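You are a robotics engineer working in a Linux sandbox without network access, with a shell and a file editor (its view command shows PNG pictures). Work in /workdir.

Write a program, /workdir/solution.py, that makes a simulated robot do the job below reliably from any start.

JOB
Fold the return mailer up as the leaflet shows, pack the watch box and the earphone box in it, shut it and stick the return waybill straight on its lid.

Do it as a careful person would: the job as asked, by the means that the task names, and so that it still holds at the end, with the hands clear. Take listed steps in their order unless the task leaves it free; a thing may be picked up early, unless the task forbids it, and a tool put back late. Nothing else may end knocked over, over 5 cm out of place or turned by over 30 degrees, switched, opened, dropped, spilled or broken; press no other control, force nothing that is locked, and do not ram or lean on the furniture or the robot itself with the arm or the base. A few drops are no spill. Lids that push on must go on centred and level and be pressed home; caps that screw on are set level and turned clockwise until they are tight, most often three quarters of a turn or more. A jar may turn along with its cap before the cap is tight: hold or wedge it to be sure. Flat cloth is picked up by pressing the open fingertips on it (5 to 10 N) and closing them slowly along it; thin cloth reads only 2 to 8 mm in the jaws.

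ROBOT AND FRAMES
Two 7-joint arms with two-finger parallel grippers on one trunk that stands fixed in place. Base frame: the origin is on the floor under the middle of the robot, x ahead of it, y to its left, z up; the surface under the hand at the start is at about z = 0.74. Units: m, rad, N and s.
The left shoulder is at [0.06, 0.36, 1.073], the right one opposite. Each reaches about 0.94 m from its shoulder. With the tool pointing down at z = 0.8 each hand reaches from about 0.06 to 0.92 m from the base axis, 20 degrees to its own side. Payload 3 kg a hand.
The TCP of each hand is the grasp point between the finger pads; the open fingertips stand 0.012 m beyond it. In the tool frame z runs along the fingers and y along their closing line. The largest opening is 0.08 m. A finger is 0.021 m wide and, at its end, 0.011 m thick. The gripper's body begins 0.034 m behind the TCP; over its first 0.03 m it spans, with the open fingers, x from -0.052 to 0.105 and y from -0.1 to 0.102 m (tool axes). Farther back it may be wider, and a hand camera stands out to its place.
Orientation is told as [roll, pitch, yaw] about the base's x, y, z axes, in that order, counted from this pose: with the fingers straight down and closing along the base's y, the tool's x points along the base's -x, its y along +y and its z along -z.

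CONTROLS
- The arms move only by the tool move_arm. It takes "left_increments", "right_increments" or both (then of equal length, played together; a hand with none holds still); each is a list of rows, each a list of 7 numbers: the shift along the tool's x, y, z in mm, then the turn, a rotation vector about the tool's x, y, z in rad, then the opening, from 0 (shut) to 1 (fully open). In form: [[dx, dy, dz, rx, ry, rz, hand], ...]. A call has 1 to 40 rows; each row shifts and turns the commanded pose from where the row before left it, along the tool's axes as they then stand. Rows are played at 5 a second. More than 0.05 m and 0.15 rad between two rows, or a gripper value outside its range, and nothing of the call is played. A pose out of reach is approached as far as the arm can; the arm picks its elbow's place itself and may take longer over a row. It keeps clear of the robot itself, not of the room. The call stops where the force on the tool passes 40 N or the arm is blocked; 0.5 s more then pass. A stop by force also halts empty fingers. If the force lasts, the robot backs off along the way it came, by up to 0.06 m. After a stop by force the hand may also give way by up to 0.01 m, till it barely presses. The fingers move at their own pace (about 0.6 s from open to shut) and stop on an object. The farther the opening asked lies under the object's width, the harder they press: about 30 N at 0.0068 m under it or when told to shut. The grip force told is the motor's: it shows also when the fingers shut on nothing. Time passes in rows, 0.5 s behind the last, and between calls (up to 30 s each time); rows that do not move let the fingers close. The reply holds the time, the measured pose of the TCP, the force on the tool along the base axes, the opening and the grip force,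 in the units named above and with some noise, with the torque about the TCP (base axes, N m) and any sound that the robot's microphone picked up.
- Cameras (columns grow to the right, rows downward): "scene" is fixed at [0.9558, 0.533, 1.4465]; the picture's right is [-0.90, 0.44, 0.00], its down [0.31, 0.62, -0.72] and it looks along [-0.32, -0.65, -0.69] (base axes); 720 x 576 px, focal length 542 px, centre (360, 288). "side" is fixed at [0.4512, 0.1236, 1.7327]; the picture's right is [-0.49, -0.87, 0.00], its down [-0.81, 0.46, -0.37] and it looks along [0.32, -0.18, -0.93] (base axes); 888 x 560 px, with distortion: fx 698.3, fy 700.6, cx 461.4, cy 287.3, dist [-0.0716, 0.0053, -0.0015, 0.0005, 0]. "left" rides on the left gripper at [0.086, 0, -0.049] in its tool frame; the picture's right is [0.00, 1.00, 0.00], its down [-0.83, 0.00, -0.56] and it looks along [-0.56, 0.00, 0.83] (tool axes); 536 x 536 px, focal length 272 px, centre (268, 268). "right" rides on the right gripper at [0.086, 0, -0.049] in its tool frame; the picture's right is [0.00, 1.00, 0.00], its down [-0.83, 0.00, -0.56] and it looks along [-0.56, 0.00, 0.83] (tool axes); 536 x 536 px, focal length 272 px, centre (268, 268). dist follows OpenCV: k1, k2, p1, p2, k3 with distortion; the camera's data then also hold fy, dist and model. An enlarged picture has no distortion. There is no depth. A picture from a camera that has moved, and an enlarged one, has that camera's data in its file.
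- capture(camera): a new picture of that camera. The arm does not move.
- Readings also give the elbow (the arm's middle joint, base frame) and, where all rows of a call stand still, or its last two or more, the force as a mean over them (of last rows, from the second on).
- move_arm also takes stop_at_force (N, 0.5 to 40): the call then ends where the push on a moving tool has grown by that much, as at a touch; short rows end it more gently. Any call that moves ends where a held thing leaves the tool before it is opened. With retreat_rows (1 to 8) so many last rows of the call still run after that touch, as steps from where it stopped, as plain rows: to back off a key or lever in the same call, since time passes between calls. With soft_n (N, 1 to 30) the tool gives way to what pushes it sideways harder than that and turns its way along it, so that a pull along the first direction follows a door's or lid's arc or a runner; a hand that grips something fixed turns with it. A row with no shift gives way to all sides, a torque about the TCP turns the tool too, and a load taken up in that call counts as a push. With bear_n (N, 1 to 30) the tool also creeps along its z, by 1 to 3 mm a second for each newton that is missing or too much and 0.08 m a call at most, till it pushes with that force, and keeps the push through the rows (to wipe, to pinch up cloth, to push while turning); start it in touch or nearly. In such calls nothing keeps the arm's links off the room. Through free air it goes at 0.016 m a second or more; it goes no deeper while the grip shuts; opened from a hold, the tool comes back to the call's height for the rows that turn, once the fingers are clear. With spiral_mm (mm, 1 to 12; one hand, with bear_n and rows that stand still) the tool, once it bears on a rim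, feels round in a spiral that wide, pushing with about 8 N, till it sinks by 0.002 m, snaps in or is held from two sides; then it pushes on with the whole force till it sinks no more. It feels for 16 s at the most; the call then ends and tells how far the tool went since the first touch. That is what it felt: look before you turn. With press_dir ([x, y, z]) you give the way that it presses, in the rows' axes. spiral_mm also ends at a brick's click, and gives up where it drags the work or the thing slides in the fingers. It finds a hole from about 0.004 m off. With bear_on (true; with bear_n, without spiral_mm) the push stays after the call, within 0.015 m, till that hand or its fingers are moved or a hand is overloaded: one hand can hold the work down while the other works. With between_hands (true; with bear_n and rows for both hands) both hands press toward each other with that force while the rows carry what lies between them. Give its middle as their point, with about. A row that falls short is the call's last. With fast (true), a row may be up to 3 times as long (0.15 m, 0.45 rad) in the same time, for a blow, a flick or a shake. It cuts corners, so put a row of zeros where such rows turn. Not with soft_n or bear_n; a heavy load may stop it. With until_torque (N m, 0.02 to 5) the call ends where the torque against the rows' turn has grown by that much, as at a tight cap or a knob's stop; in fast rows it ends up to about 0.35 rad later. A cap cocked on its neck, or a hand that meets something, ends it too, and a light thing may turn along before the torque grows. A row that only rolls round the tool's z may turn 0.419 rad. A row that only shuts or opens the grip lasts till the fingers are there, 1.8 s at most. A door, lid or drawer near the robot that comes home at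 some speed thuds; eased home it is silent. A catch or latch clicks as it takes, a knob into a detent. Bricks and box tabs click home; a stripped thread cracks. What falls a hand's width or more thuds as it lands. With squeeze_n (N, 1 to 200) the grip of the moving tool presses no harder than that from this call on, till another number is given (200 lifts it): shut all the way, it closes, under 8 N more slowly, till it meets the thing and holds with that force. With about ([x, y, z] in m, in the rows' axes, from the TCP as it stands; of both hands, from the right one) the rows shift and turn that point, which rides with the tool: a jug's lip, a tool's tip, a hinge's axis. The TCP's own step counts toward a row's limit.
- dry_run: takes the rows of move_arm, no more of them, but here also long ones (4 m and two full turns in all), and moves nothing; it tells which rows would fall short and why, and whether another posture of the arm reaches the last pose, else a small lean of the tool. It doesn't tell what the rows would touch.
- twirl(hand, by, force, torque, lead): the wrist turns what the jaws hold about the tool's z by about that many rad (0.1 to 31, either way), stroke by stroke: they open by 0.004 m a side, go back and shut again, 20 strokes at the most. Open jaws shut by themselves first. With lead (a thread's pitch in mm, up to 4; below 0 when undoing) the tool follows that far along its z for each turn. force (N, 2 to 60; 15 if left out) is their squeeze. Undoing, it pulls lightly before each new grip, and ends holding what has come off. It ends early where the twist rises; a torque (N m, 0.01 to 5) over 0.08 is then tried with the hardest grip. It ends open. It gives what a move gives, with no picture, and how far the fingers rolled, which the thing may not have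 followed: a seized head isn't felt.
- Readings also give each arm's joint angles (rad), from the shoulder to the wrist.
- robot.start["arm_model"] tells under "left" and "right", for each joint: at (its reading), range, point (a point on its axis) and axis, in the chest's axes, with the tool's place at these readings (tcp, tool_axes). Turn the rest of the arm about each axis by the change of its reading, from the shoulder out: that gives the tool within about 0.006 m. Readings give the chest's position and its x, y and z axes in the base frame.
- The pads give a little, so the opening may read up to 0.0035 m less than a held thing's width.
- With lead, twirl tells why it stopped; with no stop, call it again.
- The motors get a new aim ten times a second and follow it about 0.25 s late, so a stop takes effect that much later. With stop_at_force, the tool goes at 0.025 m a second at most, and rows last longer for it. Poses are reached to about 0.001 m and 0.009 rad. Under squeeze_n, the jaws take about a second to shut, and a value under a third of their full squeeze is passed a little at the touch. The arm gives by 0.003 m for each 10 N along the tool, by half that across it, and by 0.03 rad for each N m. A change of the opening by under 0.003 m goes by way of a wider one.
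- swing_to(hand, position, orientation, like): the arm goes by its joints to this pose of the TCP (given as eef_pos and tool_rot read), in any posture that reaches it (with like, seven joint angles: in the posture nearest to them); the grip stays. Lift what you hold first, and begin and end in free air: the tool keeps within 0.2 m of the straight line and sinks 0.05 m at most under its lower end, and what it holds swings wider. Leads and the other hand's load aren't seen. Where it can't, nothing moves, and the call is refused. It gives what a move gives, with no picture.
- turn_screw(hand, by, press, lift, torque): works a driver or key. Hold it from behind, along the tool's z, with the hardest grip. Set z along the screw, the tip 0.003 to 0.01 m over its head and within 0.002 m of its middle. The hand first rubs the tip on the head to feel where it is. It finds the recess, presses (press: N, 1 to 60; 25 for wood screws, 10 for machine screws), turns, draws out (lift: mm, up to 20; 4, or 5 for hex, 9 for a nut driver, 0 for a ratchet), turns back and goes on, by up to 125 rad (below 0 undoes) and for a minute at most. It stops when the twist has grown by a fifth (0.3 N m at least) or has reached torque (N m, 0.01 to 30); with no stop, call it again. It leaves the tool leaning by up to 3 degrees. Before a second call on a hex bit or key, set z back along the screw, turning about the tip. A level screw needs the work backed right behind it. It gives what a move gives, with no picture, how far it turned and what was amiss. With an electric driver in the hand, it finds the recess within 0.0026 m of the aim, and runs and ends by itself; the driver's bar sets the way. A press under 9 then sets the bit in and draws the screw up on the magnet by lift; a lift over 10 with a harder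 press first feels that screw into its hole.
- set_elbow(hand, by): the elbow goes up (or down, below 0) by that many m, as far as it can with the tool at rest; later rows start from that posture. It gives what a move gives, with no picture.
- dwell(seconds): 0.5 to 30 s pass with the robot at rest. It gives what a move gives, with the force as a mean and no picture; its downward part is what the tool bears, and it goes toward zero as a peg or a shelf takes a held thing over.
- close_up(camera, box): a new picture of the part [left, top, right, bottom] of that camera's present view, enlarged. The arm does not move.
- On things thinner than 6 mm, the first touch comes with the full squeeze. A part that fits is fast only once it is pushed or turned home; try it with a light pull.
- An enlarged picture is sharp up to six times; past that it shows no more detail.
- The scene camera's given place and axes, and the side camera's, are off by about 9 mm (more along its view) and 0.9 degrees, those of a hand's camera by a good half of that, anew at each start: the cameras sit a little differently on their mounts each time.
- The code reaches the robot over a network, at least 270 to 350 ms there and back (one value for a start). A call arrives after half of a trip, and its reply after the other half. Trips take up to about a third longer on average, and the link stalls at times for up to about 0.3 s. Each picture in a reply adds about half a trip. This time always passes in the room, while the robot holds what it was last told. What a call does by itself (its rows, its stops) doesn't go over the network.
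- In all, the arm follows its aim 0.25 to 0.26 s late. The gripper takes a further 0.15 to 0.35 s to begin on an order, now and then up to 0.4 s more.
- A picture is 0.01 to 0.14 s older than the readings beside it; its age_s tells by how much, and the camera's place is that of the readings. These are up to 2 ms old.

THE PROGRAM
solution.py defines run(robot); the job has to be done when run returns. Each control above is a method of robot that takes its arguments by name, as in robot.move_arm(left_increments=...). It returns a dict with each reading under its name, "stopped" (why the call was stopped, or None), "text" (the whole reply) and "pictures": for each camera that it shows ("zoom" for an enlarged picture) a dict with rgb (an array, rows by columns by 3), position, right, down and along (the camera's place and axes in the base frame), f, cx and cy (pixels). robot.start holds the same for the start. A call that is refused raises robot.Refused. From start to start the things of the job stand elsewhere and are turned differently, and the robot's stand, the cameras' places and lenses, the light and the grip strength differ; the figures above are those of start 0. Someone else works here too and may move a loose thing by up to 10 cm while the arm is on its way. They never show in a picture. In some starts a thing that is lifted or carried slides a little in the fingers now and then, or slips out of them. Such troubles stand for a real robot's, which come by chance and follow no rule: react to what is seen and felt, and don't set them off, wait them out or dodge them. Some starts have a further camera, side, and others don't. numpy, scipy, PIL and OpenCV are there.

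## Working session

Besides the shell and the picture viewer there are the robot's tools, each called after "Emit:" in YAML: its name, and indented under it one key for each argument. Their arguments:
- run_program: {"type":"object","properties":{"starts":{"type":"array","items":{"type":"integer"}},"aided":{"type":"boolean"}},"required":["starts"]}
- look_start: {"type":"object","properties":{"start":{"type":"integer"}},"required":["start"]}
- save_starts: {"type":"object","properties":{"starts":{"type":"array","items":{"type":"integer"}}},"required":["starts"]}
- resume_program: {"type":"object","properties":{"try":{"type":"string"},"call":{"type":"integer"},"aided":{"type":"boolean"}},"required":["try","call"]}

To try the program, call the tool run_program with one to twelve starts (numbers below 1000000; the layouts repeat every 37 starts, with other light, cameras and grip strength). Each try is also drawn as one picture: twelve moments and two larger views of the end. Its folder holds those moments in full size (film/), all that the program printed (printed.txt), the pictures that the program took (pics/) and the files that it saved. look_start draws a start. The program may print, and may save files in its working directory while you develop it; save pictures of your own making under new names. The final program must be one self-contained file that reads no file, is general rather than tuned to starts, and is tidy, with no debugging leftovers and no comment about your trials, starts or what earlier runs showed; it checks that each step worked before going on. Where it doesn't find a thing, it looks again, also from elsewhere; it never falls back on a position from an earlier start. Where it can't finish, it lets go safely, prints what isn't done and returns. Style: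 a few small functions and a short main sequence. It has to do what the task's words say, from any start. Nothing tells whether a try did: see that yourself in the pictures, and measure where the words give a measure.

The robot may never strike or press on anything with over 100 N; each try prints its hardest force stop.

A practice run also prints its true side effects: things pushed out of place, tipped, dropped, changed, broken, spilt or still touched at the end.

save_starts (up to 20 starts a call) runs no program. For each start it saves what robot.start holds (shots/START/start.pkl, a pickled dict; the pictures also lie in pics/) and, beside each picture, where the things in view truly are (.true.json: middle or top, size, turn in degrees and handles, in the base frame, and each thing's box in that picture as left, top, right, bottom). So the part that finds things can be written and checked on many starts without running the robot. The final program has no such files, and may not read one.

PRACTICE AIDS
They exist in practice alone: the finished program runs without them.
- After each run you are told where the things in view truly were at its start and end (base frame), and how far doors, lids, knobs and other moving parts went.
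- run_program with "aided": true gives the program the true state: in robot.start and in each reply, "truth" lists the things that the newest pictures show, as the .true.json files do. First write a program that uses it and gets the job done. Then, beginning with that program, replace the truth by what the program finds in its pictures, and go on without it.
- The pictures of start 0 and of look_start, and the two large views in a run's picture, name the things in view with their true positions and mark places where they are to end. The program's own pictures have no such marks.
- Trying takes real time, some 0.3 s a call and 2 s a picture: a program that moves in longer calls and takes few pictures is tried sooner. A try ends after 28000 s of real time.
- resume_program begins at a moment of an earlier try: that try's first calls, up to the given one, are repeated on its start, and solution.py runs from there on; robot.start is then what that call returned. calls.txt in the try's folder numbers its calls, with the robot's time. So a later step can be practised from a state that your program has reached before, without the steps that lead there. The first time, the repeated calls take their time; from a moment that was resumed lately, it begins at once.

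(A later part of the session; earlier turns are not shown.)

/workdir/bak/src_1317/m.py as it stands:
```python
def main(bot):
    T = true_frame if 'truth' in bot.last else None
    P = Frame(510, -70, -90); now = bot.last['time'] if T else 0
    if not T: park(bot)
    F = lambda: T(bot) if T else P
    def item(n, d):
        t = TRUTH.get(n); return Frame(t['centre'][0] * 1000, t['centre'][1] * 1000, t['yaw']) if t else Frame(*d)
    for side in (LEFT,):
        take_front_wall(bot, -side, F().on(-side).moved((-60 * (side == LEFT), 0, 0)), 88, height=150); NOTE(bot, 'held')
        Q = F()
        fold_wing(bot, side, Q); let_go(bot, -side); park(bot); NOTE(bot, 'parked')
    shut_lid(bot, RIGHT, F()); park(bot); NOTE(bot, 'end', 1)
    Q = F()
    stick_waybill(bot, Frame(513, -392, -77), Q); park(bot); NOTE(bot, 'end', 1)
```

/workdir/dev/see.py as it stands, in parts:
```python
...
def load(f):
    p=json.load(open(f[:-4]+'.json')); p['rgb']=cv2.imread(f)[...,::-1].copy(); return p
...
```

```bash
cd /workdir; cat src/e_shut.py; cat src/z_dev.py; cat src/m.py 2>/dev/null || cat m.py
```

```text
def lid_frame(frame, pitch=-4):
    """Origin on the lid's crease, z up the lid, which is pitched from upright toward the front."""
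    return frame.moved((0, 66, 64.3), pitch)


WATCH = hand(0, 0, 25)
def pack(bot, item, frame, watch):
    """The earphones go on the base and the watch across them, with the hand tilted clear of the lid."""
    width = 50 if watch else 52
    place = ((0, -7, 69), WATCH) if watch else ((0, 5, 31), hand(-90))
    drop = frame.pose(*place, 0, (0, 0, 9))
    over = frame.pose((0, -22, 110), place[1], 0, (0, 0, 9))
    ways = [item.pose((0, 0, 7), hand(azimuth), 80) for azimuth in (0, 180)]
    grasp = min(ways, key=lambda way: abs(np.degrees(np.arctan2(way[1][1, 0], way[1][0, 0])) + 30))
    bot.visit(LEFT, [raised(grasp, 70), raised(grasp, 0, 6), stay(4, 0)], 270)
    x, y, _ = frame.local(grasp[0])
    bot.move({LEFT: [(grasp[0] + 90 * Z, None, 0, None), stay(4), (frame.point((min(x, -280), y, 110)), None, 0, None)]}, step=25)
    NOTE(bot, 'lifted')
    bot.go({LEFT: [frame.pose((-280, -50, 110), place[1], 0, (0, 0, 9)), over, drop]}, 100)
    bot.move({LEFT: [over, raised(drop, 15, 5), raised(drop, 0, 4), stay(2)]}, step=30)
    NOTE(bot, 'lowered')
    bot.move({LEFT: [stay(4, width + 8), (over[0], None, None, 6), (frame.point((-60, -90, 200)), None, None, None)]})
    NOTE(bot, 'placed')


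def fold_tuck(bot, side, frame):
    """Pinch the tuck flap from above and turn it down toward the front."""
    def pinch(angle, gap=0, out=0, rows=None):
        return lid_frame(frame.on(side)).moved((0, 0, 120), angle).pose((55, 0, 36 + out), hand(180, 50), gap, rows=rows)
    turning = [pinch(angle) for angle in range(8, 97, 8)] + [stay(8)] + [pinch(angle) for angle in range(88, 47, -8)]
    bot.visit(side, [pinch(0, 60, 50), pinch(0, 60, 0, 4), stay(4, 0)] + turning + [stay(3, 40), pinch(48, 40, 50)], 285)


def fold_wing(bot, side, frame):
    """One finger wraps the wing over, the other backs the lid; a squeeze makes the fold stay."""
    def finger(x, y, gap, tilt, rows=None):
        return lid_frame(frame.on(side)).pose((92 + x, y, 68), hand(180, 72, tilt), gap, (0, -gap / 2, 12), rows)
    wrap = [finger(*step, 2) for step in ((44, 14, 45, 17), (43, 0, 45, 17), (40, -11, 45, 20), (33, -23, 45, 23), (24, -31, 48, 25),
                                          (12, -36, 48, 25), (0, -37, 47, 22), (-12, -35, 42, 16), (-24, -28, 33, 10), (-30, -18, 22, 5))]
    flat = [finger(-31, -4.5, 6, 0, 4), stay(20, 0)]
    bot.visit(side, [finger(95, 28, 45, 17), finger(44, 28, 45, 17, 4)] + wrap + flat, 250)
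    NOTE(bot, 'wing flat')
    bot.move({side: [finger(-31, -10, 17, 0, 3)] + wrap[:4:-1] + [finger(60, -40, 60, 20, 6)]})
    NOTE(bot, 'wing')


def shut_lid(bot, side, frame):
    """With a finger on the lid and one on the tuck flap, bend the flap in and lead it down behind the front wall."""
    def tips(pitch, bend, back, front):
        lid = lid_frame(frame.moved((0, -min(pitch / 3, 5), 0)), pitch)
        return frame.local(lid.point((0, 1.5, 120 - back))), frame.local(lid.moved((0, 0, 120), bend).point((0, 1.5, front)))

    def astride(pitch, bend, back, front=32, slack=0, rows=None):
        behind, ahead = tips(pitch, bend, back, front)
        _, y, z = behind - ahead
        return frame.on(side).pose((behind + ahead) / 2, hand(0, 0, np.degrees(np.arctan2(z, y))), np.hypot(y, z) + slack, rows=rows)

    def push(pitch, tilt, rows):
        return frame.on(side).pose(tips(pitch, 90, 42, 0)[0], hand(0, 0, tilt), 80, (0, -40, 12), rows)
    catch = astride(6, 50, 13, 32, 0, 10)
    catch = [(catch[0] - 55 * catch[1][:, 2], *catch[1:]), catch]
    bend = [astride(*step, rows=4) for step in ((7, 66, 20), (8, 85, 30), (9, 102, 38), (10, 114, 42))]
    lead = [astride(pitch, 114, 42, rows=2) for pitch in range(14, 70, 5)]
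    home = [push(70, 0, 8), push(80, 0, 5), push(90, 0, 8), push(94, 0, 4), stay(4)]
    bot.go({side: catch + bend + lead + home}, 245)
    bot.move({side: catch + [stay(2)]})
    NOTE(bot, 'caught', 1)
    bot.move({side: bend[:2] + [stay(2)]})
    NOTE(bot, 'bent 85')
    bot.move({side: bend[2:] + [stay(2)]})
    NOTE(bot, 'bent')
    bot.move({side: lead[:9] + [stay(2)]})
    NOTE(bot, 'led 55', 1)
    bot.move({side: lead[9:] + [stay(2)]})
    NOTE(bot, 'entered')
    bot.move({side: home[:2] + [stay(2)]})
    NOTE(bot, '80')
    bot.move({side: home[2:]})
    NOTE(bot, 'home')
    bot.move({side: [raised(home[2], 15, 5), raised(home[2], 100)]})
    NOTE(bot, 'shut', 1)


def scoop(place, azimuth, angle, gap, rows=None, out=0):
    """The pose whose lower finger bears the waybill's end, turned up by an angle about its first bend."""
    axes = hand(azimuth, 0, (90 - SLOPE) * cos(azimuth)) @ turn(Y, LEAN)
    return place.pose((0, -20 - 31 * cos(angle) - out, 31 * sin(angle)), axes, gap, (0, -np.sign(axes[2, 1]) * gap / 2, -2), rows)


SLOPE, LEAN = 55, 50
def peel_path(label, azimuth):
    label = label.moved((0, 0, 75))
    reach = [raised(scoop(label, azimuth, 0, 36, out=25), 30), scoop(label, azimuth, -10, 36, 3, 25), scoop(label, azimuth, -10, 36, 4)]
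    lift = [scoop(label, azimuth, angle, 36 - angle / 3, 2) for angle in np.linspace(0, SLOPE, 5)]
    peel = [scoop(label.moved(shift), azimuth, SLOPE, 0, rows) for shift, rows in (((0, -25, 50), 10), ((0, -25, 170), 6))]
    return reach + lift + [scoop(label, azimuth, SLOPE, 0, 6), stay(4)] + peel


def lay_path(frame, azimuth):
    def held(angle, up, gap=0, rows=2, out=0):
        shift = (0, 76.5 - 4 * (1 - angle / (SLOPE + 6)) - 71 * cos(angle), 66 + 71 * sin(angle) + up)
        return scoop(frame.moved(shift), azimuth, SLOPE, gap, rows, out)
    down = [held(SLOPE + 6, 45), held(SLOPE + 6, 0, rows=6)] + [held(angle, 1) for angle in np.linspace(SLOPE, 0, 8)]
    return down + [stay(3), held(0, 1, 24, 5), held(0, 1, 24, 10, 35), held(0, 80, 24, 5, 45)]


def stick_waybill(bot, label, frame, azimuth=None):
    side = RIGHT
    if azimuth is None:
        azimuth = max((0, 180), key=lambda azimuth: min(bot.best_posture(side, path)[0] for path in (peel_path(label, azimuth), lay_path(frame, azimuth))))
    path = peel_path(label, azimuth)
    bot.go({side: path}, 150)
    bot.move({side: path[:3] + [stay(2)]})
    NOTE(bot, 'under'); LAB(bot, label)
    bot.move({side: path[3:-2]})
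    NOTE(bot, 'pinched'); LAB(bot, label)
    bot.move({side: path[-2:] + [stay(2)]})
    NOTE(bot, 'peeled'); LAB(bot, label)
    path, lid = lay_path(frame, azimuth), frame.moved((0, 1.5, 66))
    bot.go({side: path}, 190)
    bot.move({side: path[:2] + [stay(2)]})
    NOTE(bot, 'touch'); LAB(bot, lid)
    bot.move({side: path[2:-3]})
    NOTE(bot, 'laid'); LAB(bot, lid)
    bot.move({side: path[-3:-2] + [stay(2)]})
    NOTE(bot, 'opened'); LAB(bot, lid)
    bot.move({side: path[-2:-1] + [stay(2)]})
    NOTE(bot, 'off'); LAB(bot, lid)
    bot.move({side: path[-1:]})
    NOTE(bot, 'up', 1); LAB(bot, lid)
    dabs = [lid.pose((0, y, z), hand(0), 0, rows=rows) for y in (20, 40, 0, -20, -40) for z, rows in ((14 + 16 * (y == -40), 2), (-4.5, 4), (-4.5, 2), (14, 2))]
    bot.go({side: [raised(dabs[0], 40)] + dabs}, 150)
    bot.move({side: dabs[:3]})
    NOTE(bot, 'dab')
    bot.move({side: dabs[3:-1]})
    NOTE(bot, 'dab')
    bot.move({side: dabs[-1:] + [raised(dabs[-1], 80)]})
    NOTE(bot, 'stuck', 1); LAB(bot, lid)
np.set_printoptions(precision=1, suppress=True, linewidth=200)
TRUTH = {}
def watch(bot):
    for t in bot.last.get('truth') or []:
        t['t'] = bot.last.get('time'); TRUTH[t['name'].replace('return mailer ', '')] = t
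def true_frame(bot):
    watch(bot); t = TRUTH['return mailer']; return Frame(t['centre'][0] * 1000, t['centre'][1] * 1000, t['yaw'])
PIC = 1; JOINTS = 0
def NOTE(bot, tag='', pic=0):
    if 'truth' not in bot.last: return
    if pic and PIC: snap(bot)
    watch(bot); now = bot.last.get('time') or 0; t = TRUTH['return mailer']
    a = ' '.join(f"{n.replace('left ','L').replace('right ','R').replace(' wall','').replace('lid w','w').replace(' ','')}={u['now']:.0f}" for n, u in sorted(TRUTH.items()) if 'now' in u and u['t'] == now and abs(u['now']) > 1.5)
    print(f"{now:.0f}s {tag} | {a} | M", np.array(t['centre']) * 1000 - [0, 0, 741], t['yaw'], t['tilt'], '' if t['t'] == now else '(old)', '| FL', bot.force(LEFT), 'FR', bot.force(RIGHT), f'w {bot.width(LEFT):.1f} {bot.width(RIGHT):.1f}', bot.last.get('sound', '') or '', *([bot.read(s, 'joint angles') for s in NAME] if JOINTS else []))
ARM17 = {'left': {'at': [0.19949, 0.22672, 0.09931, 2.03261, -0.02897, 0.88366, 0.31451], 'range': [[-2.86234, 2.86234], [-1.72788, 1.72788], [-2.86234, 2.86234], [0.10472, 3.03687], [-2.86234, 2.86234], [-0.57596, 3.12414], [-3.64774, 2.07694]], 'point': [[0.06, 0.36, 0.0], [0.06, 0.36, 0.0], [0.1296, 0.3459, 0.3079], [0.2064, 0.3221, 0.2895], [0.5392, 0.2163, 0.1096], [0.5392, 0.2163, 0.1096], [0.6228, 0.1891, 0.0026]], 'axis': [[0.0, 0.0, -1.0], [0.1981, 0.9802, 0.0], [-0.2203, 0.0445, -0.9744], [0.2919, 0.9562, -0.0223], [-0.7351, 0.2392, 0.6344], [0.3094, 0.9509, 0.0], [0.0001, -0.0001, 1.0]], 'slides': [False, False, False, False, False, False, False], 'tcp': [0.6228, 0.1891, -0.0974], 'tool_axes': [[-1.0, 0.0001, 0.0001], [0.0001, 1.0, 0.0001], [-0.0001, 0.0001, -1.0]]}, 'right': {'at': [0.15621, -0.17191, 0.09477, 2.2808, 0.01885, 1.03184, 0.23981], 'range': [[-2.86234, 2.86234], [-1.72788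, 1.72788], [-2.86234, 2.86234], [0.10472, 3.03687], [-2.86234, 2.86234], [-0.57596, 3.12414], [-3.64774, 2.07694]], 'point': [[0.06, -0.36, 0.0], [0.06, -0.36, 0.0], [0.0066, -0.3684, 0.3113], [0.0853, -0.3481, 0.3254], [0.4462, -0.2583, 0.1991], [0.4462, -0.2583, 0.1991], [0.5317, -0.2373, 0.0922]], 'axis': [[0.0, 0.0, 1.0], [-0.1556, 0.9878, 0.0], [-0.169, -0.0266, 0.9853], [-0.2469, 0.9689, -0.0162], [0.8337, 0.2039, -0.5131], [-0.2375, 0.9714, 0.0], [0.0001, 0.0, -1.0]], 'slides': [False, False, False, False, False, False, False], 'tcp': [0.5317, -0.2373, -0.0078], 'tool_axes': [[-1.0, -0.0001, -0.0001], [-0.0001, 1.0, 0.0], [0.0001, 0.0, -1.0]]}}
def snap(bot, cams=('scene', 'side')):
    watch(bot); c = np.array(TRUTH['return mailer']['centre']) + [0, 0, .05]
    for cam in cams:
        if cam not in CAM:
            try: CAM[cam] = bot.robot.capture(camera=cam)['pictures'][cam]
            except Exception: continue
        p = CAM[cam]; d = c - p['position']; z = d @ p['along']; u, v, r = p['cx'] + p['f'] * (d @ p['right']) / z, p['cy'] + p['f'] * (d @ p['down']) / z, p['f'] * .24 / z
        h, w = p['rgb'].shape[:2]
        bot.robot.close_up(camera=cam, box=[int(max(0, u - r)), int(max(0, v - r * .75)), int(min(w, u + r)), int(min(h, v + r * .75))])
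CAM = {}
def LAB(bot, F):
    if 'truth' not in bot.last: return
    bot.last['truth'] = bot.robot.close_up(camera='right', box=[68, 136, 468, 536]).get('truth'); watch(bot)
    t = TRUTH['return waybill']; print('   label', F.local(np.array(t['centre']) * 1000), t['yaw'] - F.yaw, t['tilt'], 'tcp', F.local(bot.pose(RIGHT)[0]))
LOG = []
def logged(bot):
    move = bot.move
    def wrapped(paths, step=45, spin=0.14, **k):
        plan = {s: bot.samples(s, p, step, spin) for s, p in paths.items()}; q0 = {s: bot.read(s, 'joint angles') for s in NAME}; a0 = dict(bot.aim)
        try: move(paths, step, spin, **k)
        finally: [print('   >>', x) for x in bot.last['text'].split('\n') if not any(k in x for k in ('left', 'right', 'chest', 'time:', 'stops so')) or 'click' in x]; LOG.append((a0, q0, plan, {s: bot.read(s, 'joint angles') for s in NAME}, bot.last['text']))
    bot.move = wrapped
def run(robot):
    robot.start.setdefault('arm_model', ARM17)
    bot = Bot(robot)
    for s in NAME:
        if bot.width(s) < 6: bot.gap[s] = 0
    logged(bot)
    try: main(bot)
    except Trouble as e:
        import traceback
        print('TROUBLE', e, [f'{f.name}:{f.lineno}' for f in traceback.extract_tb(e.__traceback__)][1:]); NOTE(bot)
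    import pickle; pickle.dump(LOG, open('moves.pkl', 'wb'))
def main(bot):
    eyes = Eyes(bot.robot); M = Mailer('mailer', ('card', 'table'))
    M.state, score = search(eyes.views, M, (560, 0), (240, 330), np.arange(-180, 180, 10), 15)
    fit(eyes.views, M, POSE)
    bot.go({side: [(np.array([M.frame.x + 20, M.frame.y - side * 170, TABLE + 360]), hand(180, 8), 80, None)] for side in NAME}, 270)
    views = eyes.look()
    park(bot, M.frame)
    views = views + eyes.look()
    bot.go({side: [M.frame.on(side).pose((170, 84, 120), hand(-125, 0, -5), 80, (0, -45, 12)) if abs(M.frame.yaw + 90) < 60 else stay(1)] for side in NAME}, 270) if abs(M.frame.yaw + 90) < 60 else 0
    eyes.look()
    import pickle; pickle.dump(bot.robot.capture(camera='side').get('truth'), open('truth.pkl', 'wb'))
```

```bash
cd /workdir; ls dev bak runs | head -120; cat dev/fake.py dev/chk.py dev/see.py dev/mont.py dev/lab.py; cat dev/m_047.py
```

```text
bak:
src_1317

dev:
chk.py
d_shut_054.py
e1.py
e2.py
e3.py
e4.py
env.py
fake.py
g.py
geo.py
kin.py
lab.py
last.py
lay.py
layouts.pkl
lib.py
m_047.py
mk
mont.py
off.py
see.py
states.py
tail.py
topview.py
x.py

runs:
003_start37
004_start0
005_start17
006_start17
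007_start17
008_start17
009_start17
010_start17
011_start17
012_start17
013_start17
014_start17
015_start17
016_start17
017_start17
018_start17
019_start17
020_start17
021_start17
022_start17
023_start17
024_start17
025_start17
026_start17
027_start17
028_start17
029_start17
030_start17
031_start17
032_start17
033_start17
034_start17
035_start17
036_start17
037_start17
038_start17
039_start17
040_start17
041_start17
042_start17
043_start17
044_start17
045_start17
046_start17
047_start17
048_start14
048_start17
048_start9
049_start17
049_start9
050_start14
050_start21
051_start17
052_start17
053_start17
054_start17
055_start0
055_start14
055_start22
055_start26
055_start7
055_start9
import sys,pickle,json,numpy as np,cv2,traceback
sys.path.insert(0,'/workdir'); import solution as S
from scipy.spatial.transform import Rotation as Rot
BALL=['body']*16+['neck']*4+['block']*2+['cam']*3+(['finger']*3+['plug'])*2+['wrist','wristB','linkA','linkB','linkC','linkD','linkE','fore','fore','flange','elbow','upper']
class Fake:
    class Refused(Exception): pass
    def __init__(s,start=17,verbose=True):
        st=pickle.load(open(f'/workdir/shots/{start}/start.pkl','rb')); st.pop('truth',None); s.start=st; s.v=verbose
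        s.arm={h:S.Arm(st,h) for h in S.NAME}; s.q={h:np.array(st[S.NAME[h]+'_joint angles']) for h in S.NAME}
        s.c={h:s.arm[h].forward(s.q[h])[:2] for h in S.NAME}; s.g={h:80 for h in S.NAME}; s.t=0; s.log=[]; s.worst=(9,999); s.start=dict(st,**s.reply())
    def reply(s):
        r={'stopped':None,'text':'heard: click, click','time':s.t,'pictures':s.start['pictures']}
        for h,n in S.NAME.items():
            p,R=s.c[h]; r.update({n+'_eef_pos':p/1000,n+'_tool_rot':Rot.from_matrix(R@S.DOWN.T).as_euler('xyz'),n+'_joint angles':s.q[h],n+'_grip_width':max(s.g[h],2.5)/1000,n+'_contact_force':np.zeros(3)})
        return r
    def move_arm(s,**k):
        rows={h:k[n+'_increments'] for h,n in S.NAME.items() if n+'_increments' in k}; room=(9,); cl=999; fast=0; who=0
        for i in range(len(next(iter(rows.values())))):
            for h,rr in rows.items():
                r=np.array(rr[i]); assert np.linalg.norm(r[:3])<=50 and np.linalg.norm(r[3:6])<=.15,r
                p,R=s.c[h]; s.c[h]=(p+R@r[:3],R@cv2.Rodrigues(r[3:6])[0]); s.g[h]=r[6]*80
                q,e=s.arm[h].solve(s.q[h],*s.c[h]); fast=max(fast,abs(q-s.q[h]).max()); s.q[h]=q; L=s.arm[h].limits; d=np.minimum(q-L[:,0],L[:,1]-q); room=min(room,(round(float(d.min()),2),S.NAME[h][0]+str(d.argmin()+1)))
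            a,b=[s.arm[h].balls(s.q[h],s.g[h]) for h in S.NAME]; D=np.linalg.norm(a[:,None,:3]-b[None,:,:3],axis=2)-a[:,None,3]-b[None,:,3]; who=(divmod(int(D.argmin()),len(b)) if D.min()<cl else who); cl=min(cl,D.min()); s.t+=.2; s.log.append(({h:(*s.c[h],s.g[h]/80) for h in S.NAME},where()))
        s.t+=.85; s.worst=(min(s.worst[0],room[0]),min(s.worst[1],cl))
        if s.v and (room[0]<.15 or cl<45 or fast>.35 or s.v>1): print(f'{s.t:.0f}s',where(),'room',room,'clear',round(cl),[BALL[i] for i in who],'fast',round(fast,2),np.round(s.q[-1],1).tolist(),np.round(s.q[1],1).tolist())
        return s.reply()
    def dwell(s,seconds): s.t+=seconds+.3; return s.reply()
    def swing_to(s,hand,position,orientation,like):
        h=1 if hand=='right' else -1; s.c[h]=(np.array(position)*1000,Rot.from_euler('xyz',orientation).as_matrix()@S.DOWN); s.q[h],e=s.arm[h].solve(np.array(like),*s.c[h],30); s.t+=2.5; s.v and print('  swing',hand,where(),s.q[h].round(1).tolist()); return s.reply()
def where(e=None):
    F=traceback.extract_stack() if e is None else traceback.extract_tb(e.__traceback__)
    return '>'.join(f'{f.name}:{f.lineno}' for f in F if 'solution' in f.filename and f.name not in('move','go','main','run','visit','arrange','swing'))
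def trial(fn,verbose=True,start=17):
    R=Fake(start,verbose); b=S.Bot(R)
    try: fn(b); ok='ok'
    except S.Trouble as e: ok=f'TROUBLE {e} {where(e)} {LASTR[0]} {np.round(R.q[-1],1).tolist()} {np.round(R.q[1],1).tolist()}'
    print(ok,f'{R.t:.0f}s',np.round(R.worst,2).tolist()); return R
_reh=S.Bot.rehearse; LASTR=[None]
def _rehearse(s,plan): r=_reh(s,plan); LASTR[0]=np.round(r,2).tolist(); return r
S.Bot.rehearse=_rehearse
# offline: travel moves against the card
exec(open('/workdir/dev/g.py').read())
import inspect
exec(open('/workdir/dev/states.py').read())
_go=S.Bot.go; _move=S.Bot.move; CUR=[None]; COUNT={}
def go(bot,paths,height=170):
    fr=[f for f in inspect.stack() if 'solution' in f.filename and f.function not in('visit','go')][0]
    key=id(fr.frame),fr.function
    if COUNT.get('k')!=key: COUNT.update(k=key,n=0,keep=fr.frame)
    n=COUNT['n']; COUNT['n']+=1; loc=fr.frame.f_locals
    CUR[0]=(fr.function,n,loc.get('frame'),loc.get('side'))
    _go(bot,paths,height); CUR[0]=None
def move(bot,paths,step=45,spin=0.14,**k):
    if CUR[0] and (CUR[0][0],CUR[0][1]) in STATES:
        fn,n,frame,side=CUR[0]; As=STATES[fn,n]
        if side==LEFT: As=[{({'L':'R','R':'L'}.get(k[0],k[0])+k[1:]):v for k,v in A.items()} for A in As]
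        C=cloud(As); frame=frame.on(RIGHT)
        for h,p in paths.items():
            r=[(fast((frame.local(P),frame.axes.T@R,g),C),i) for i,(P,R,g) in enumerate(bot.samples(h,p))]
            if min(r)[0][0]<12: print('  CARD',fn,n,S.NAME[h],min(r),'of',len(r))
    _move(bot,paths,step,spin,**k)
S.Bot.go=go; S.Bot.move=move
R=trial(S.main,int(sys.argv[1]) if len(sys.argv)>1 else 0)
import sys; sys.path.insert(0,'/workdir/dev')
from lab import *
import time
np.set_printoptions(precision=1,suppress=True,linewidth=200)
def load(f):
    p=json.load(open(f[:-4]+'.json')); p['rgb']=cv2.imread(f)[...,::-1].copy(); return p
def und(p):
    if 'dist' in p:
        K=lambda fy:np.array([[p['f'],0,p['cx']],[0,fy,p['cy']],[0,0,1]]); p=dict(p,rgb=cv2.undistort(p['rgb'],K(p['fy']),np.array(p['dist']),None,K(p['f'])))
    return p
def mkview(cam,p,mount=None,tab=None):
    v=View(cam,p,table_colour(p['rgb']) if tab is None else tab,np.zeros(6) if mount is None else mount); v.rgb=und(p)['rgb']; return v
def show(views,things,colour=None,cols=4,w=480,out='/tmp/m.png'):
    ims=[]
    for v in views:
        im=v.rgb[...,::-1].copy()
        if colour: e=v.evidence(colour); im=(im*.6+np.where(e[...,None]>0,(0,60,100),np.where(e[...,None]<0,(100,0,0),0))).astype('u1')
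        for t in things:
            for s in t.solids():
                cv2.polylines(im,[cv2.convexHull((v.project(s)*16).round().astype('i4'))],True,(0,255,255),1,cv2.LINE_AA,4)
        k=w/im.shape[1]; im=cv2.resize(im,None,fx=k,fy=k,interpolation=cv2.INTER_AREA); c=np.zeros((w,w,3),'u1'); c[:im.shape[0],:im.shape[1]]=im[:w,:w]; ims.append(c)
    ims+=[0*ims[0]]*(-len(ims)%cols); cv2.imwrite(out,np.vstack([np.hstack(ims[i:i+cols]) for i in range(0,len(ims),cols)]))
def err(t,T,per=360):
    return np.array([t.state['x']-T['centre'][0]*1000,t.state['y']-T['centre'][1]*1000,(t.state['yaw']-T['yaw']+per/2)%per-per/2])
class Rep:
    def __init__(s,run):
        fs=sorted(glob.glob(f'runs/{run}/pics/*.png')); s.start={'pictures':{f.split('_')[-1][:-4]:load(f) for f in fs if '/000_' in f}}; s.q={}
        for f in fs:
            if '/000_' not in f: s.q.setdefault(f.split('_')[-1][:-4],[]).append(f)
    def capture(s,camera): return {'pictures':{camera:load(s.q[camera].pop(0))}}
_v=Eyes.view
def vv(s,c,p): v=_v(s,c,p); v.rgb=und(p)['rgb']; return v
Eyes.view=vv
import sys
from PIL import Image, ImageDraw
def mont(files,cols,w,out='/tmp/m.png'):
    ims=[Image.open(f).convert('RGB') for f in files]
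    h=max(int(i.size[1]*w/i.size[0]) for i in ims)
    W=Image.new('RGB',(cols*w,h*((len(ims)+cols-1)//cols)))
    for k,(i,f) in enumerate(zip(ims,files)):
        i=i.resize((w,int(i.size[1]*w/i.size[0])),Image.LANCZOS); ImageDraw.Draw(i).text((3,3),f.split('/')[-1],fill='yellow')
        W.paste(i,(k%cols*w,k//cols*h))
    W.save(out)
if __name__=='__main__': mont(sys.argv[3:],int(sys.argv[1]),int(sys.argv[2]))
import sys; sys.path.insert(0,'/workdir/dev')
from fake import *
from solution import *
import glob
def truth(n):
    T={}
    for f in glob.glob(f'/workdir/shots/{n}/pics/*.true.json'):
        for t in json.load(open(f))['things']: T[t['name']]=t
    return T
if __name__=='__main__':
  zs=set()
  for n in range(37):
    T=truth(n); zs.add((T['return mailer']['centre'][2],T.get('return waybill',{'centre':[0,0,0]})['centre'][2]))
  print(zs); print(truth(17)['return waybill'])
  for n in (17,0,1,7,9,14,16,20,21,27,34,31):
    t=truth(n)['return waybill']; F=Frame(t['centre'][0]*1000,t['centre'][1]*1000,t['yaw']); out=[]
    for e in (35,45,55,65):
      for az in (0,180):
        R=Fake(n,False); b=S.Bot(R); A=hand(az,0,(90-e)*(1 if az==0 else -1))
        w=F.pose((0,-37,75),A,30)
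        assert (F.axes.T@w[1])[1,2]>0
        try:
            park(b,RIGHT); b.go({RIGHT:[raised(w,40),w,raised(w,100)]},150); ease=b.rehearse({RIGHT:b.samples(RIGHT,[w,raised(w,100)])})[1]; out.append(f'{ease:.1f}')
        except Trouble: out.append(' - ')
    print(n,F.origin.round(),F.yaw,out)
def main(bot, first=0):
    E = 345; W = Frame(510, -10, -90); lead = LEFT; side = LEFT; T = true_frame if 'truth' in bot.last else None
    edge = Frame(E + 92, W.y, -90); now = bot.last['time'] if T else 0
    if now < 1 and 0:
        slide_blank(bot, T(bot) if T else Frame(496, -49, -85), edge); raise_front_wall(bot, lead, edge)
        raise_back_wall(bot, lead, T(bot) if T else edge, W)
        overbend_back_wall(bot, -lead, T(bot) if T else W, 32)
        park(bot)
        take_front_wall(bot, -side, T(bot) if T else W, 68, [hold_front(W, -side, 90), hold_front(W, -side, 58, 100)]); NOTE(bot, 'taken')
        bot.move({-side: [hold_front(W, -side, 90, 2), hold_front(W, -side, 89)]}, step=15); NOTE(bot, 'held')
        fold_ears(bot, side, W); raise_side_wall(bot, side, W, 1); nudge_back_wall(bot, side, W); NOTE(bot, 'nudged'); roll_side_wall(bot, side, W)
    P = Frame(510, -50, -90); V = Frame(510, 80, -90)
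    if not T: take_front_wall(bot, LEFT, V, 88)
    bot.move({RIGHT: [raised(bot.aim[RIGHT] + (80,), 120)]}); park(bot, RIGHT)
    bot.move({LEFT: [hold_front(V, LEFT, 89, 2), hold_front(P, LEFT, 89, 2), hold_front(P, LEFT, 89)]}, step=20); let_go(bot, LEFT); NOTE(bot, 'at P')
    pack(bot, Frame(758, 171, -119), P, False); pack(bot, Frame(570, 255, -16), P, True)
    F = lambda: T(bot) if T else P
    take_front_wall(bot, LEFT, F(), 88, height=150); bot.move({LEFT: [hold_front(P, LEFT, 89)]}); NOTE(bot, 'held', 1)
    fold_tuck(bot, RIGHT, P); NOTE(bot, 'tuck'); fold_wing(bot, RIGHT, P); let_go(bot, LEFT); park(bot)
    take_front_wall(bot, RIGHT, F().moved((-42, 0, 0)), 88); fold_wing(bot, LEFT, P); let_go(bot, RIGHT, 40); park(bot)
    shut_lid(bot, LEFT, F()); park(bot); NOTE(bot, 'end', 1)
```

```bash
cd /workdir; cat /tmp/t.py; python3 -c "
import pickle, numpy as np
L=pickle.load(open('dev/layouts.pkl','rb'))
np.set_printoptions(precision=0,suppress=True,linewidth=200)
for n,l in sorted(L.items()):
    print(n,{k:np.round(np.array(v,float)).astype(int).tolist() for k,v in l.items()})
"
```

```text
import sys,os; sys.path.insert(0,'/workdir/dev')
from lab import *
D=pickle.load(open('dev/layouts.pkl','rb'))
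def th(size,p): return Thing('', '', size, x=p[0], y=p[1], yaw=p[2])
M=Mailer('',''); O=M.outline()
ENV=rim([(100,185,0),(215,185,0),(365,100,0),(380,-20,0),(362,-105,0),(200,-205,0),(100,-205,0)])
H=Mailer('','',**{'front':88,'back':87}); H.state.update({('outer',-1):90,('top',-1):81,('inner',-1):98,('front ear',-1):90,('back ear',-1):90}); OH=H.outline()
def between(a,b,n=8): return [Frame(*(np.array([a.x,a.y,a.yaw])*(1-t)+t*np.array([b.x,b.y,b.yaw]))) for t in np.linspace(0,1,n)[1:]]
for n,d in D.items():
    E=round((d['es'][3]-35)/50)*50+35; S0=Frame(*d['mailer']); f=Frame(*d['label']).moved((0,32,0)); F=th((120,150,75),(*Frame(*d['label']).point((0,20,0))[:2],f.yaw)); I=[th((125,50,19),d['watch']),th((85,52,18),d['ear'])]
    best=[]
    for y,y2 in product(range(-200,161,10),(0,)):
        path=between(S0,Frame(E+95,y,-90))+between(Frame(E+95,y,-90),Frame(min(E+165,560),y+y2,-90),4); P=np.vstack([p.point(O) for p in path])
        g=[t.distance(P) for t in [F]+I]; best.append((5*max(20-g[0],0)+sum(max(12-x,0) for x in g[1:])+.02*abs(y),y,np.round(g)))
    b=min(best,key=lambda b:b[0]); W=Frame(np.clip(E+165,490,560),b[1],-90); bv=[]
    for y in range(-160,221,10):
        V=Frame(W.x,y,-90); g=[F.distance(V.point(ENV))]+[t.distance(np.vstack([p.point(OH) for p in between(W,V)])) for t in I]; bv.append((5*max(20-g[0],0)+sum(max(12-x,0) for x in g[1:])+.02*abs(y-30),y,np.round(g)))
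    v=min(bv,key=lambda b:b[0])
    print(n,E,d['mailer'],'W',b[1],b[2],'V',v[1],v[2],'<<<' if min(*b[2],*v[2])<5 else '')
0 {'es': [486, 486, 478, 486], 'label': [744, -408, -79], 'mailer': [680, -90, 127], 'watch': [600, 166, 156], 'ear': [859, 243, -158]}
1 {'es': [376, 588, 384, 382], 'label': [514, -309, -57], 'mailer': [477, 107, -94], 'watch': [553, 363, 151], 'ear': [801, 320, -166]}
2 {'es': [288, 496, 558, 282], 'label': [398, -351, -68], 'mailer': [473, 23, -97], 'watch': [385, 329, 9], 'ear': [608, 309, -155]}
3 {'es': [384, 386, 380, 380], 'label': [629, -260, -113], 'mailer': [565, 59, -114], 'watch': [533, 363, 18], 'ear': [752, 315, 99]}
4 {'es': [382, 594, 384, 384], 'label': [476, -280, -89], 'mailer': [499, 21, -70], 'watch': [459, 367, -58], 'ear': [705, 338, 96]}
5 {'es': [278, 514, 456, 284], 'label': [412, -412, -96], 'mailer': [462, -39, -56], 'watch': [392, 245, 0], 'ear': [608, 276, -66]}
6 {'es': [372, 384, 382, 384], 'label': [509, -471, -108], 'mailer': [508, -125, -117], 'watch': [621, 160, -16], 'ear': [773, 1, 39]}
7 {'es': [334, 540, 492, 332], 'label': [432, -480, -123], 'mailer': [508, -102, -126], 'watch': [426, 156, -12], 'ear': [737, 133, -135]}
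8 {'es': [380, 574, 616, 384], 'label': [499, -422, -123], 'mailer': [493, -69, -84], 'watch': [542, 225, 176], 'ear': [746, 151, -129]}
9 {'es': [440, 432, 596, 434], 'label': [674, -464, -53], 'mailer': [570, -94, -114], 'watch': [533, 163, 2], 'ear': [805, 52, 159]}
10 {'es': [380, 542, 606, 382], 'label': [458, -390, -70], 'mailer': [539, -48, -109], 'watch': [529, 264, 16], 'ear': [706, 189, -89]}
11 {'es': [284, 550, 454, 282], 'label': [482, -415, -69], 'mailer': [449, -95, -87], 'watch': [397, 199, -148], 'ear': [679, 141, -178]}
12 {'es': [332, 634, 330, 334], 'label': [504, -332, -82], 'mailer': [497, 3, -125], 'watch': [404, 278, 76], 'ear': [697, 276, 123]}
13 {'es': [332, 598, 550, 334], 'label': [444, -402, -58], 'mailer': [466, -21, -108], 'watch': [486, 256, -174], 'ear': [708, 173, -6]}
14 {'es': [334, 596, 336, 332], 'label': [600, -396, -108], 'mailer': [467, -160, -78], 'watch': [510, 178, 9], 'ear': [661, 112, -177]}
15 {'es': [326, 596, 634, 330], 'label': [607, -296, -107], 'mailer': [480, 16, -106], 'watch': [405, 319, -52], 'ear': [705, 181, 102]}
16 {'es': [382, 590, 386, 382], 'label': [483, -330, -97], 'mailer': [551, -19, -69], 'watch': [432, 280, -87], 'ear': [663, 326, -19]}
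17 {'es': [330, 574, 592, 330], 'label': [515, -358, -88], 'mailer': [496, -49, -85], 'watch': [570, 255, -16], 'ear': [752, 164, -120]}
18 {'es': [384, 384, 502, 382], 'label': [681, -351, -96], 'mailer': [496, -78, -78], 'watch': [576, 244, -14], 'ear': [766, 207, -161]}
19 {'es': [430, 436, 612, 432], 'label': [627, -372, -126], 'mailer': [583, -59, -79], 'watch': [546, 245, -171], 'ear': [714, 194, 11]}
20 {'es': [320, 520, 536, 330], 'label': [408, -291, -75], 'mailer': [484, 57, -98], 'watch': [465, 345, 0], 'ear': [648, 263, -157]}
21 {'es': [442, 618, 524, 434], 'label': [709, -242, -80], 'mailer': [557, 44, -90], 'watch': [499, 354, 91], 'ear': [827, 243, -148]}
22 {'es': [432, 434, 428, 432], 'label': [628, -320, -75], 'mailer': [570, 57, -88], 'watch': [580, 360, -90], 'ear': [729, 338, 105]}
23 {'es': [332, 598, 558, 332], 'label': [644, -446, -69], 'mailer': [517, -110, -79], 'watch': [453, 195, 3], 'ear': [598, 172, 109]}
24 {'es': [428, 544, 432, 430], 'label': [579, -307, -71], 'mailer': [577, 38, -70], 'watch': [590, 356, 2], 'ear': [733, 341, -106]}
25 {'es': [332, 600, 574, 334], 'label': [624, -382, -80], 'mailer': [468, -38, -116], 'watch': [502, 283, -7], 'ear': [681, 139, -157]}
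26 {'es': [382, 384, 616, 382], 'label': [548, -521, -77], 'mailer': [500, -155, -108], 'watch': [720, 77, 139], 'ear': [466, 127, 113]}
27 {'es': [326, 564, 562, 336], 'label': [441, -419, -56], 'mailer': [437, -61, -91], 'watch': [523, 268, 73], 'ear': [721, 178, -1]}
28 {'es': [330, 622, 556, 334], 'label': [534, -350, -92], 'mailer': [474, 11, -96], 'watch': [450, 300, 34], 'ear': [764, 292, -32]}
29 {'es': [434, 432, 434, 434], 'label': [644, -450, -70], 'mailer': [532, -60, -93], 'watch': [548, 223, 19], 'ear': [749, 187, 8]}
30 {'es': [328, 334, 554, 330], 'label': [599, -420, -66], 'mailer': [452, -113, -69], 'watch': [490, 206, 11], 'ear': [669, 168, -124]}
31 {'es': [384, 384, 558, 380], 'label': [539, -493, -99], 'mailer': [525, -177, -60], 'watch': [497, 168, 172], 'ear': [758, 137, 50]}
32 {'es': [278, 590, 590, 282], 'label': [502, -434, -74], 'mailer': [431, -61, -110], 'watch': [681, 118, 169], 'ear': [645, 223, 8]}
33 {'es': [328, 602, 624, 332], 'label': [580, -299, -75], 'mailer': [506, 8, -109], 'watch': [530, 298, -14], 'ear': [684, 279, 142]}
34 {'es': [284, 492, 478, 284], 'label': [403, -361, -100], 'mailer': [414, -26, -120], 'watch': [412, 250, 174], 'ear': [700, 208, -99]}
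35 {'es': [434, 432, 546, 432], 'label': [726, -466, -113], 'mailer': [608, -71, -123], 'watch': [520, 157, 90], 'ear': [750, 181, 14]}
36 {'es': [334, 606, 552, 330], 'label': [485, -436, -104], 'mailer': [475, -79, -95], 'watch': [448, 201, 17], 'ear': [770, 131, -93]}
```

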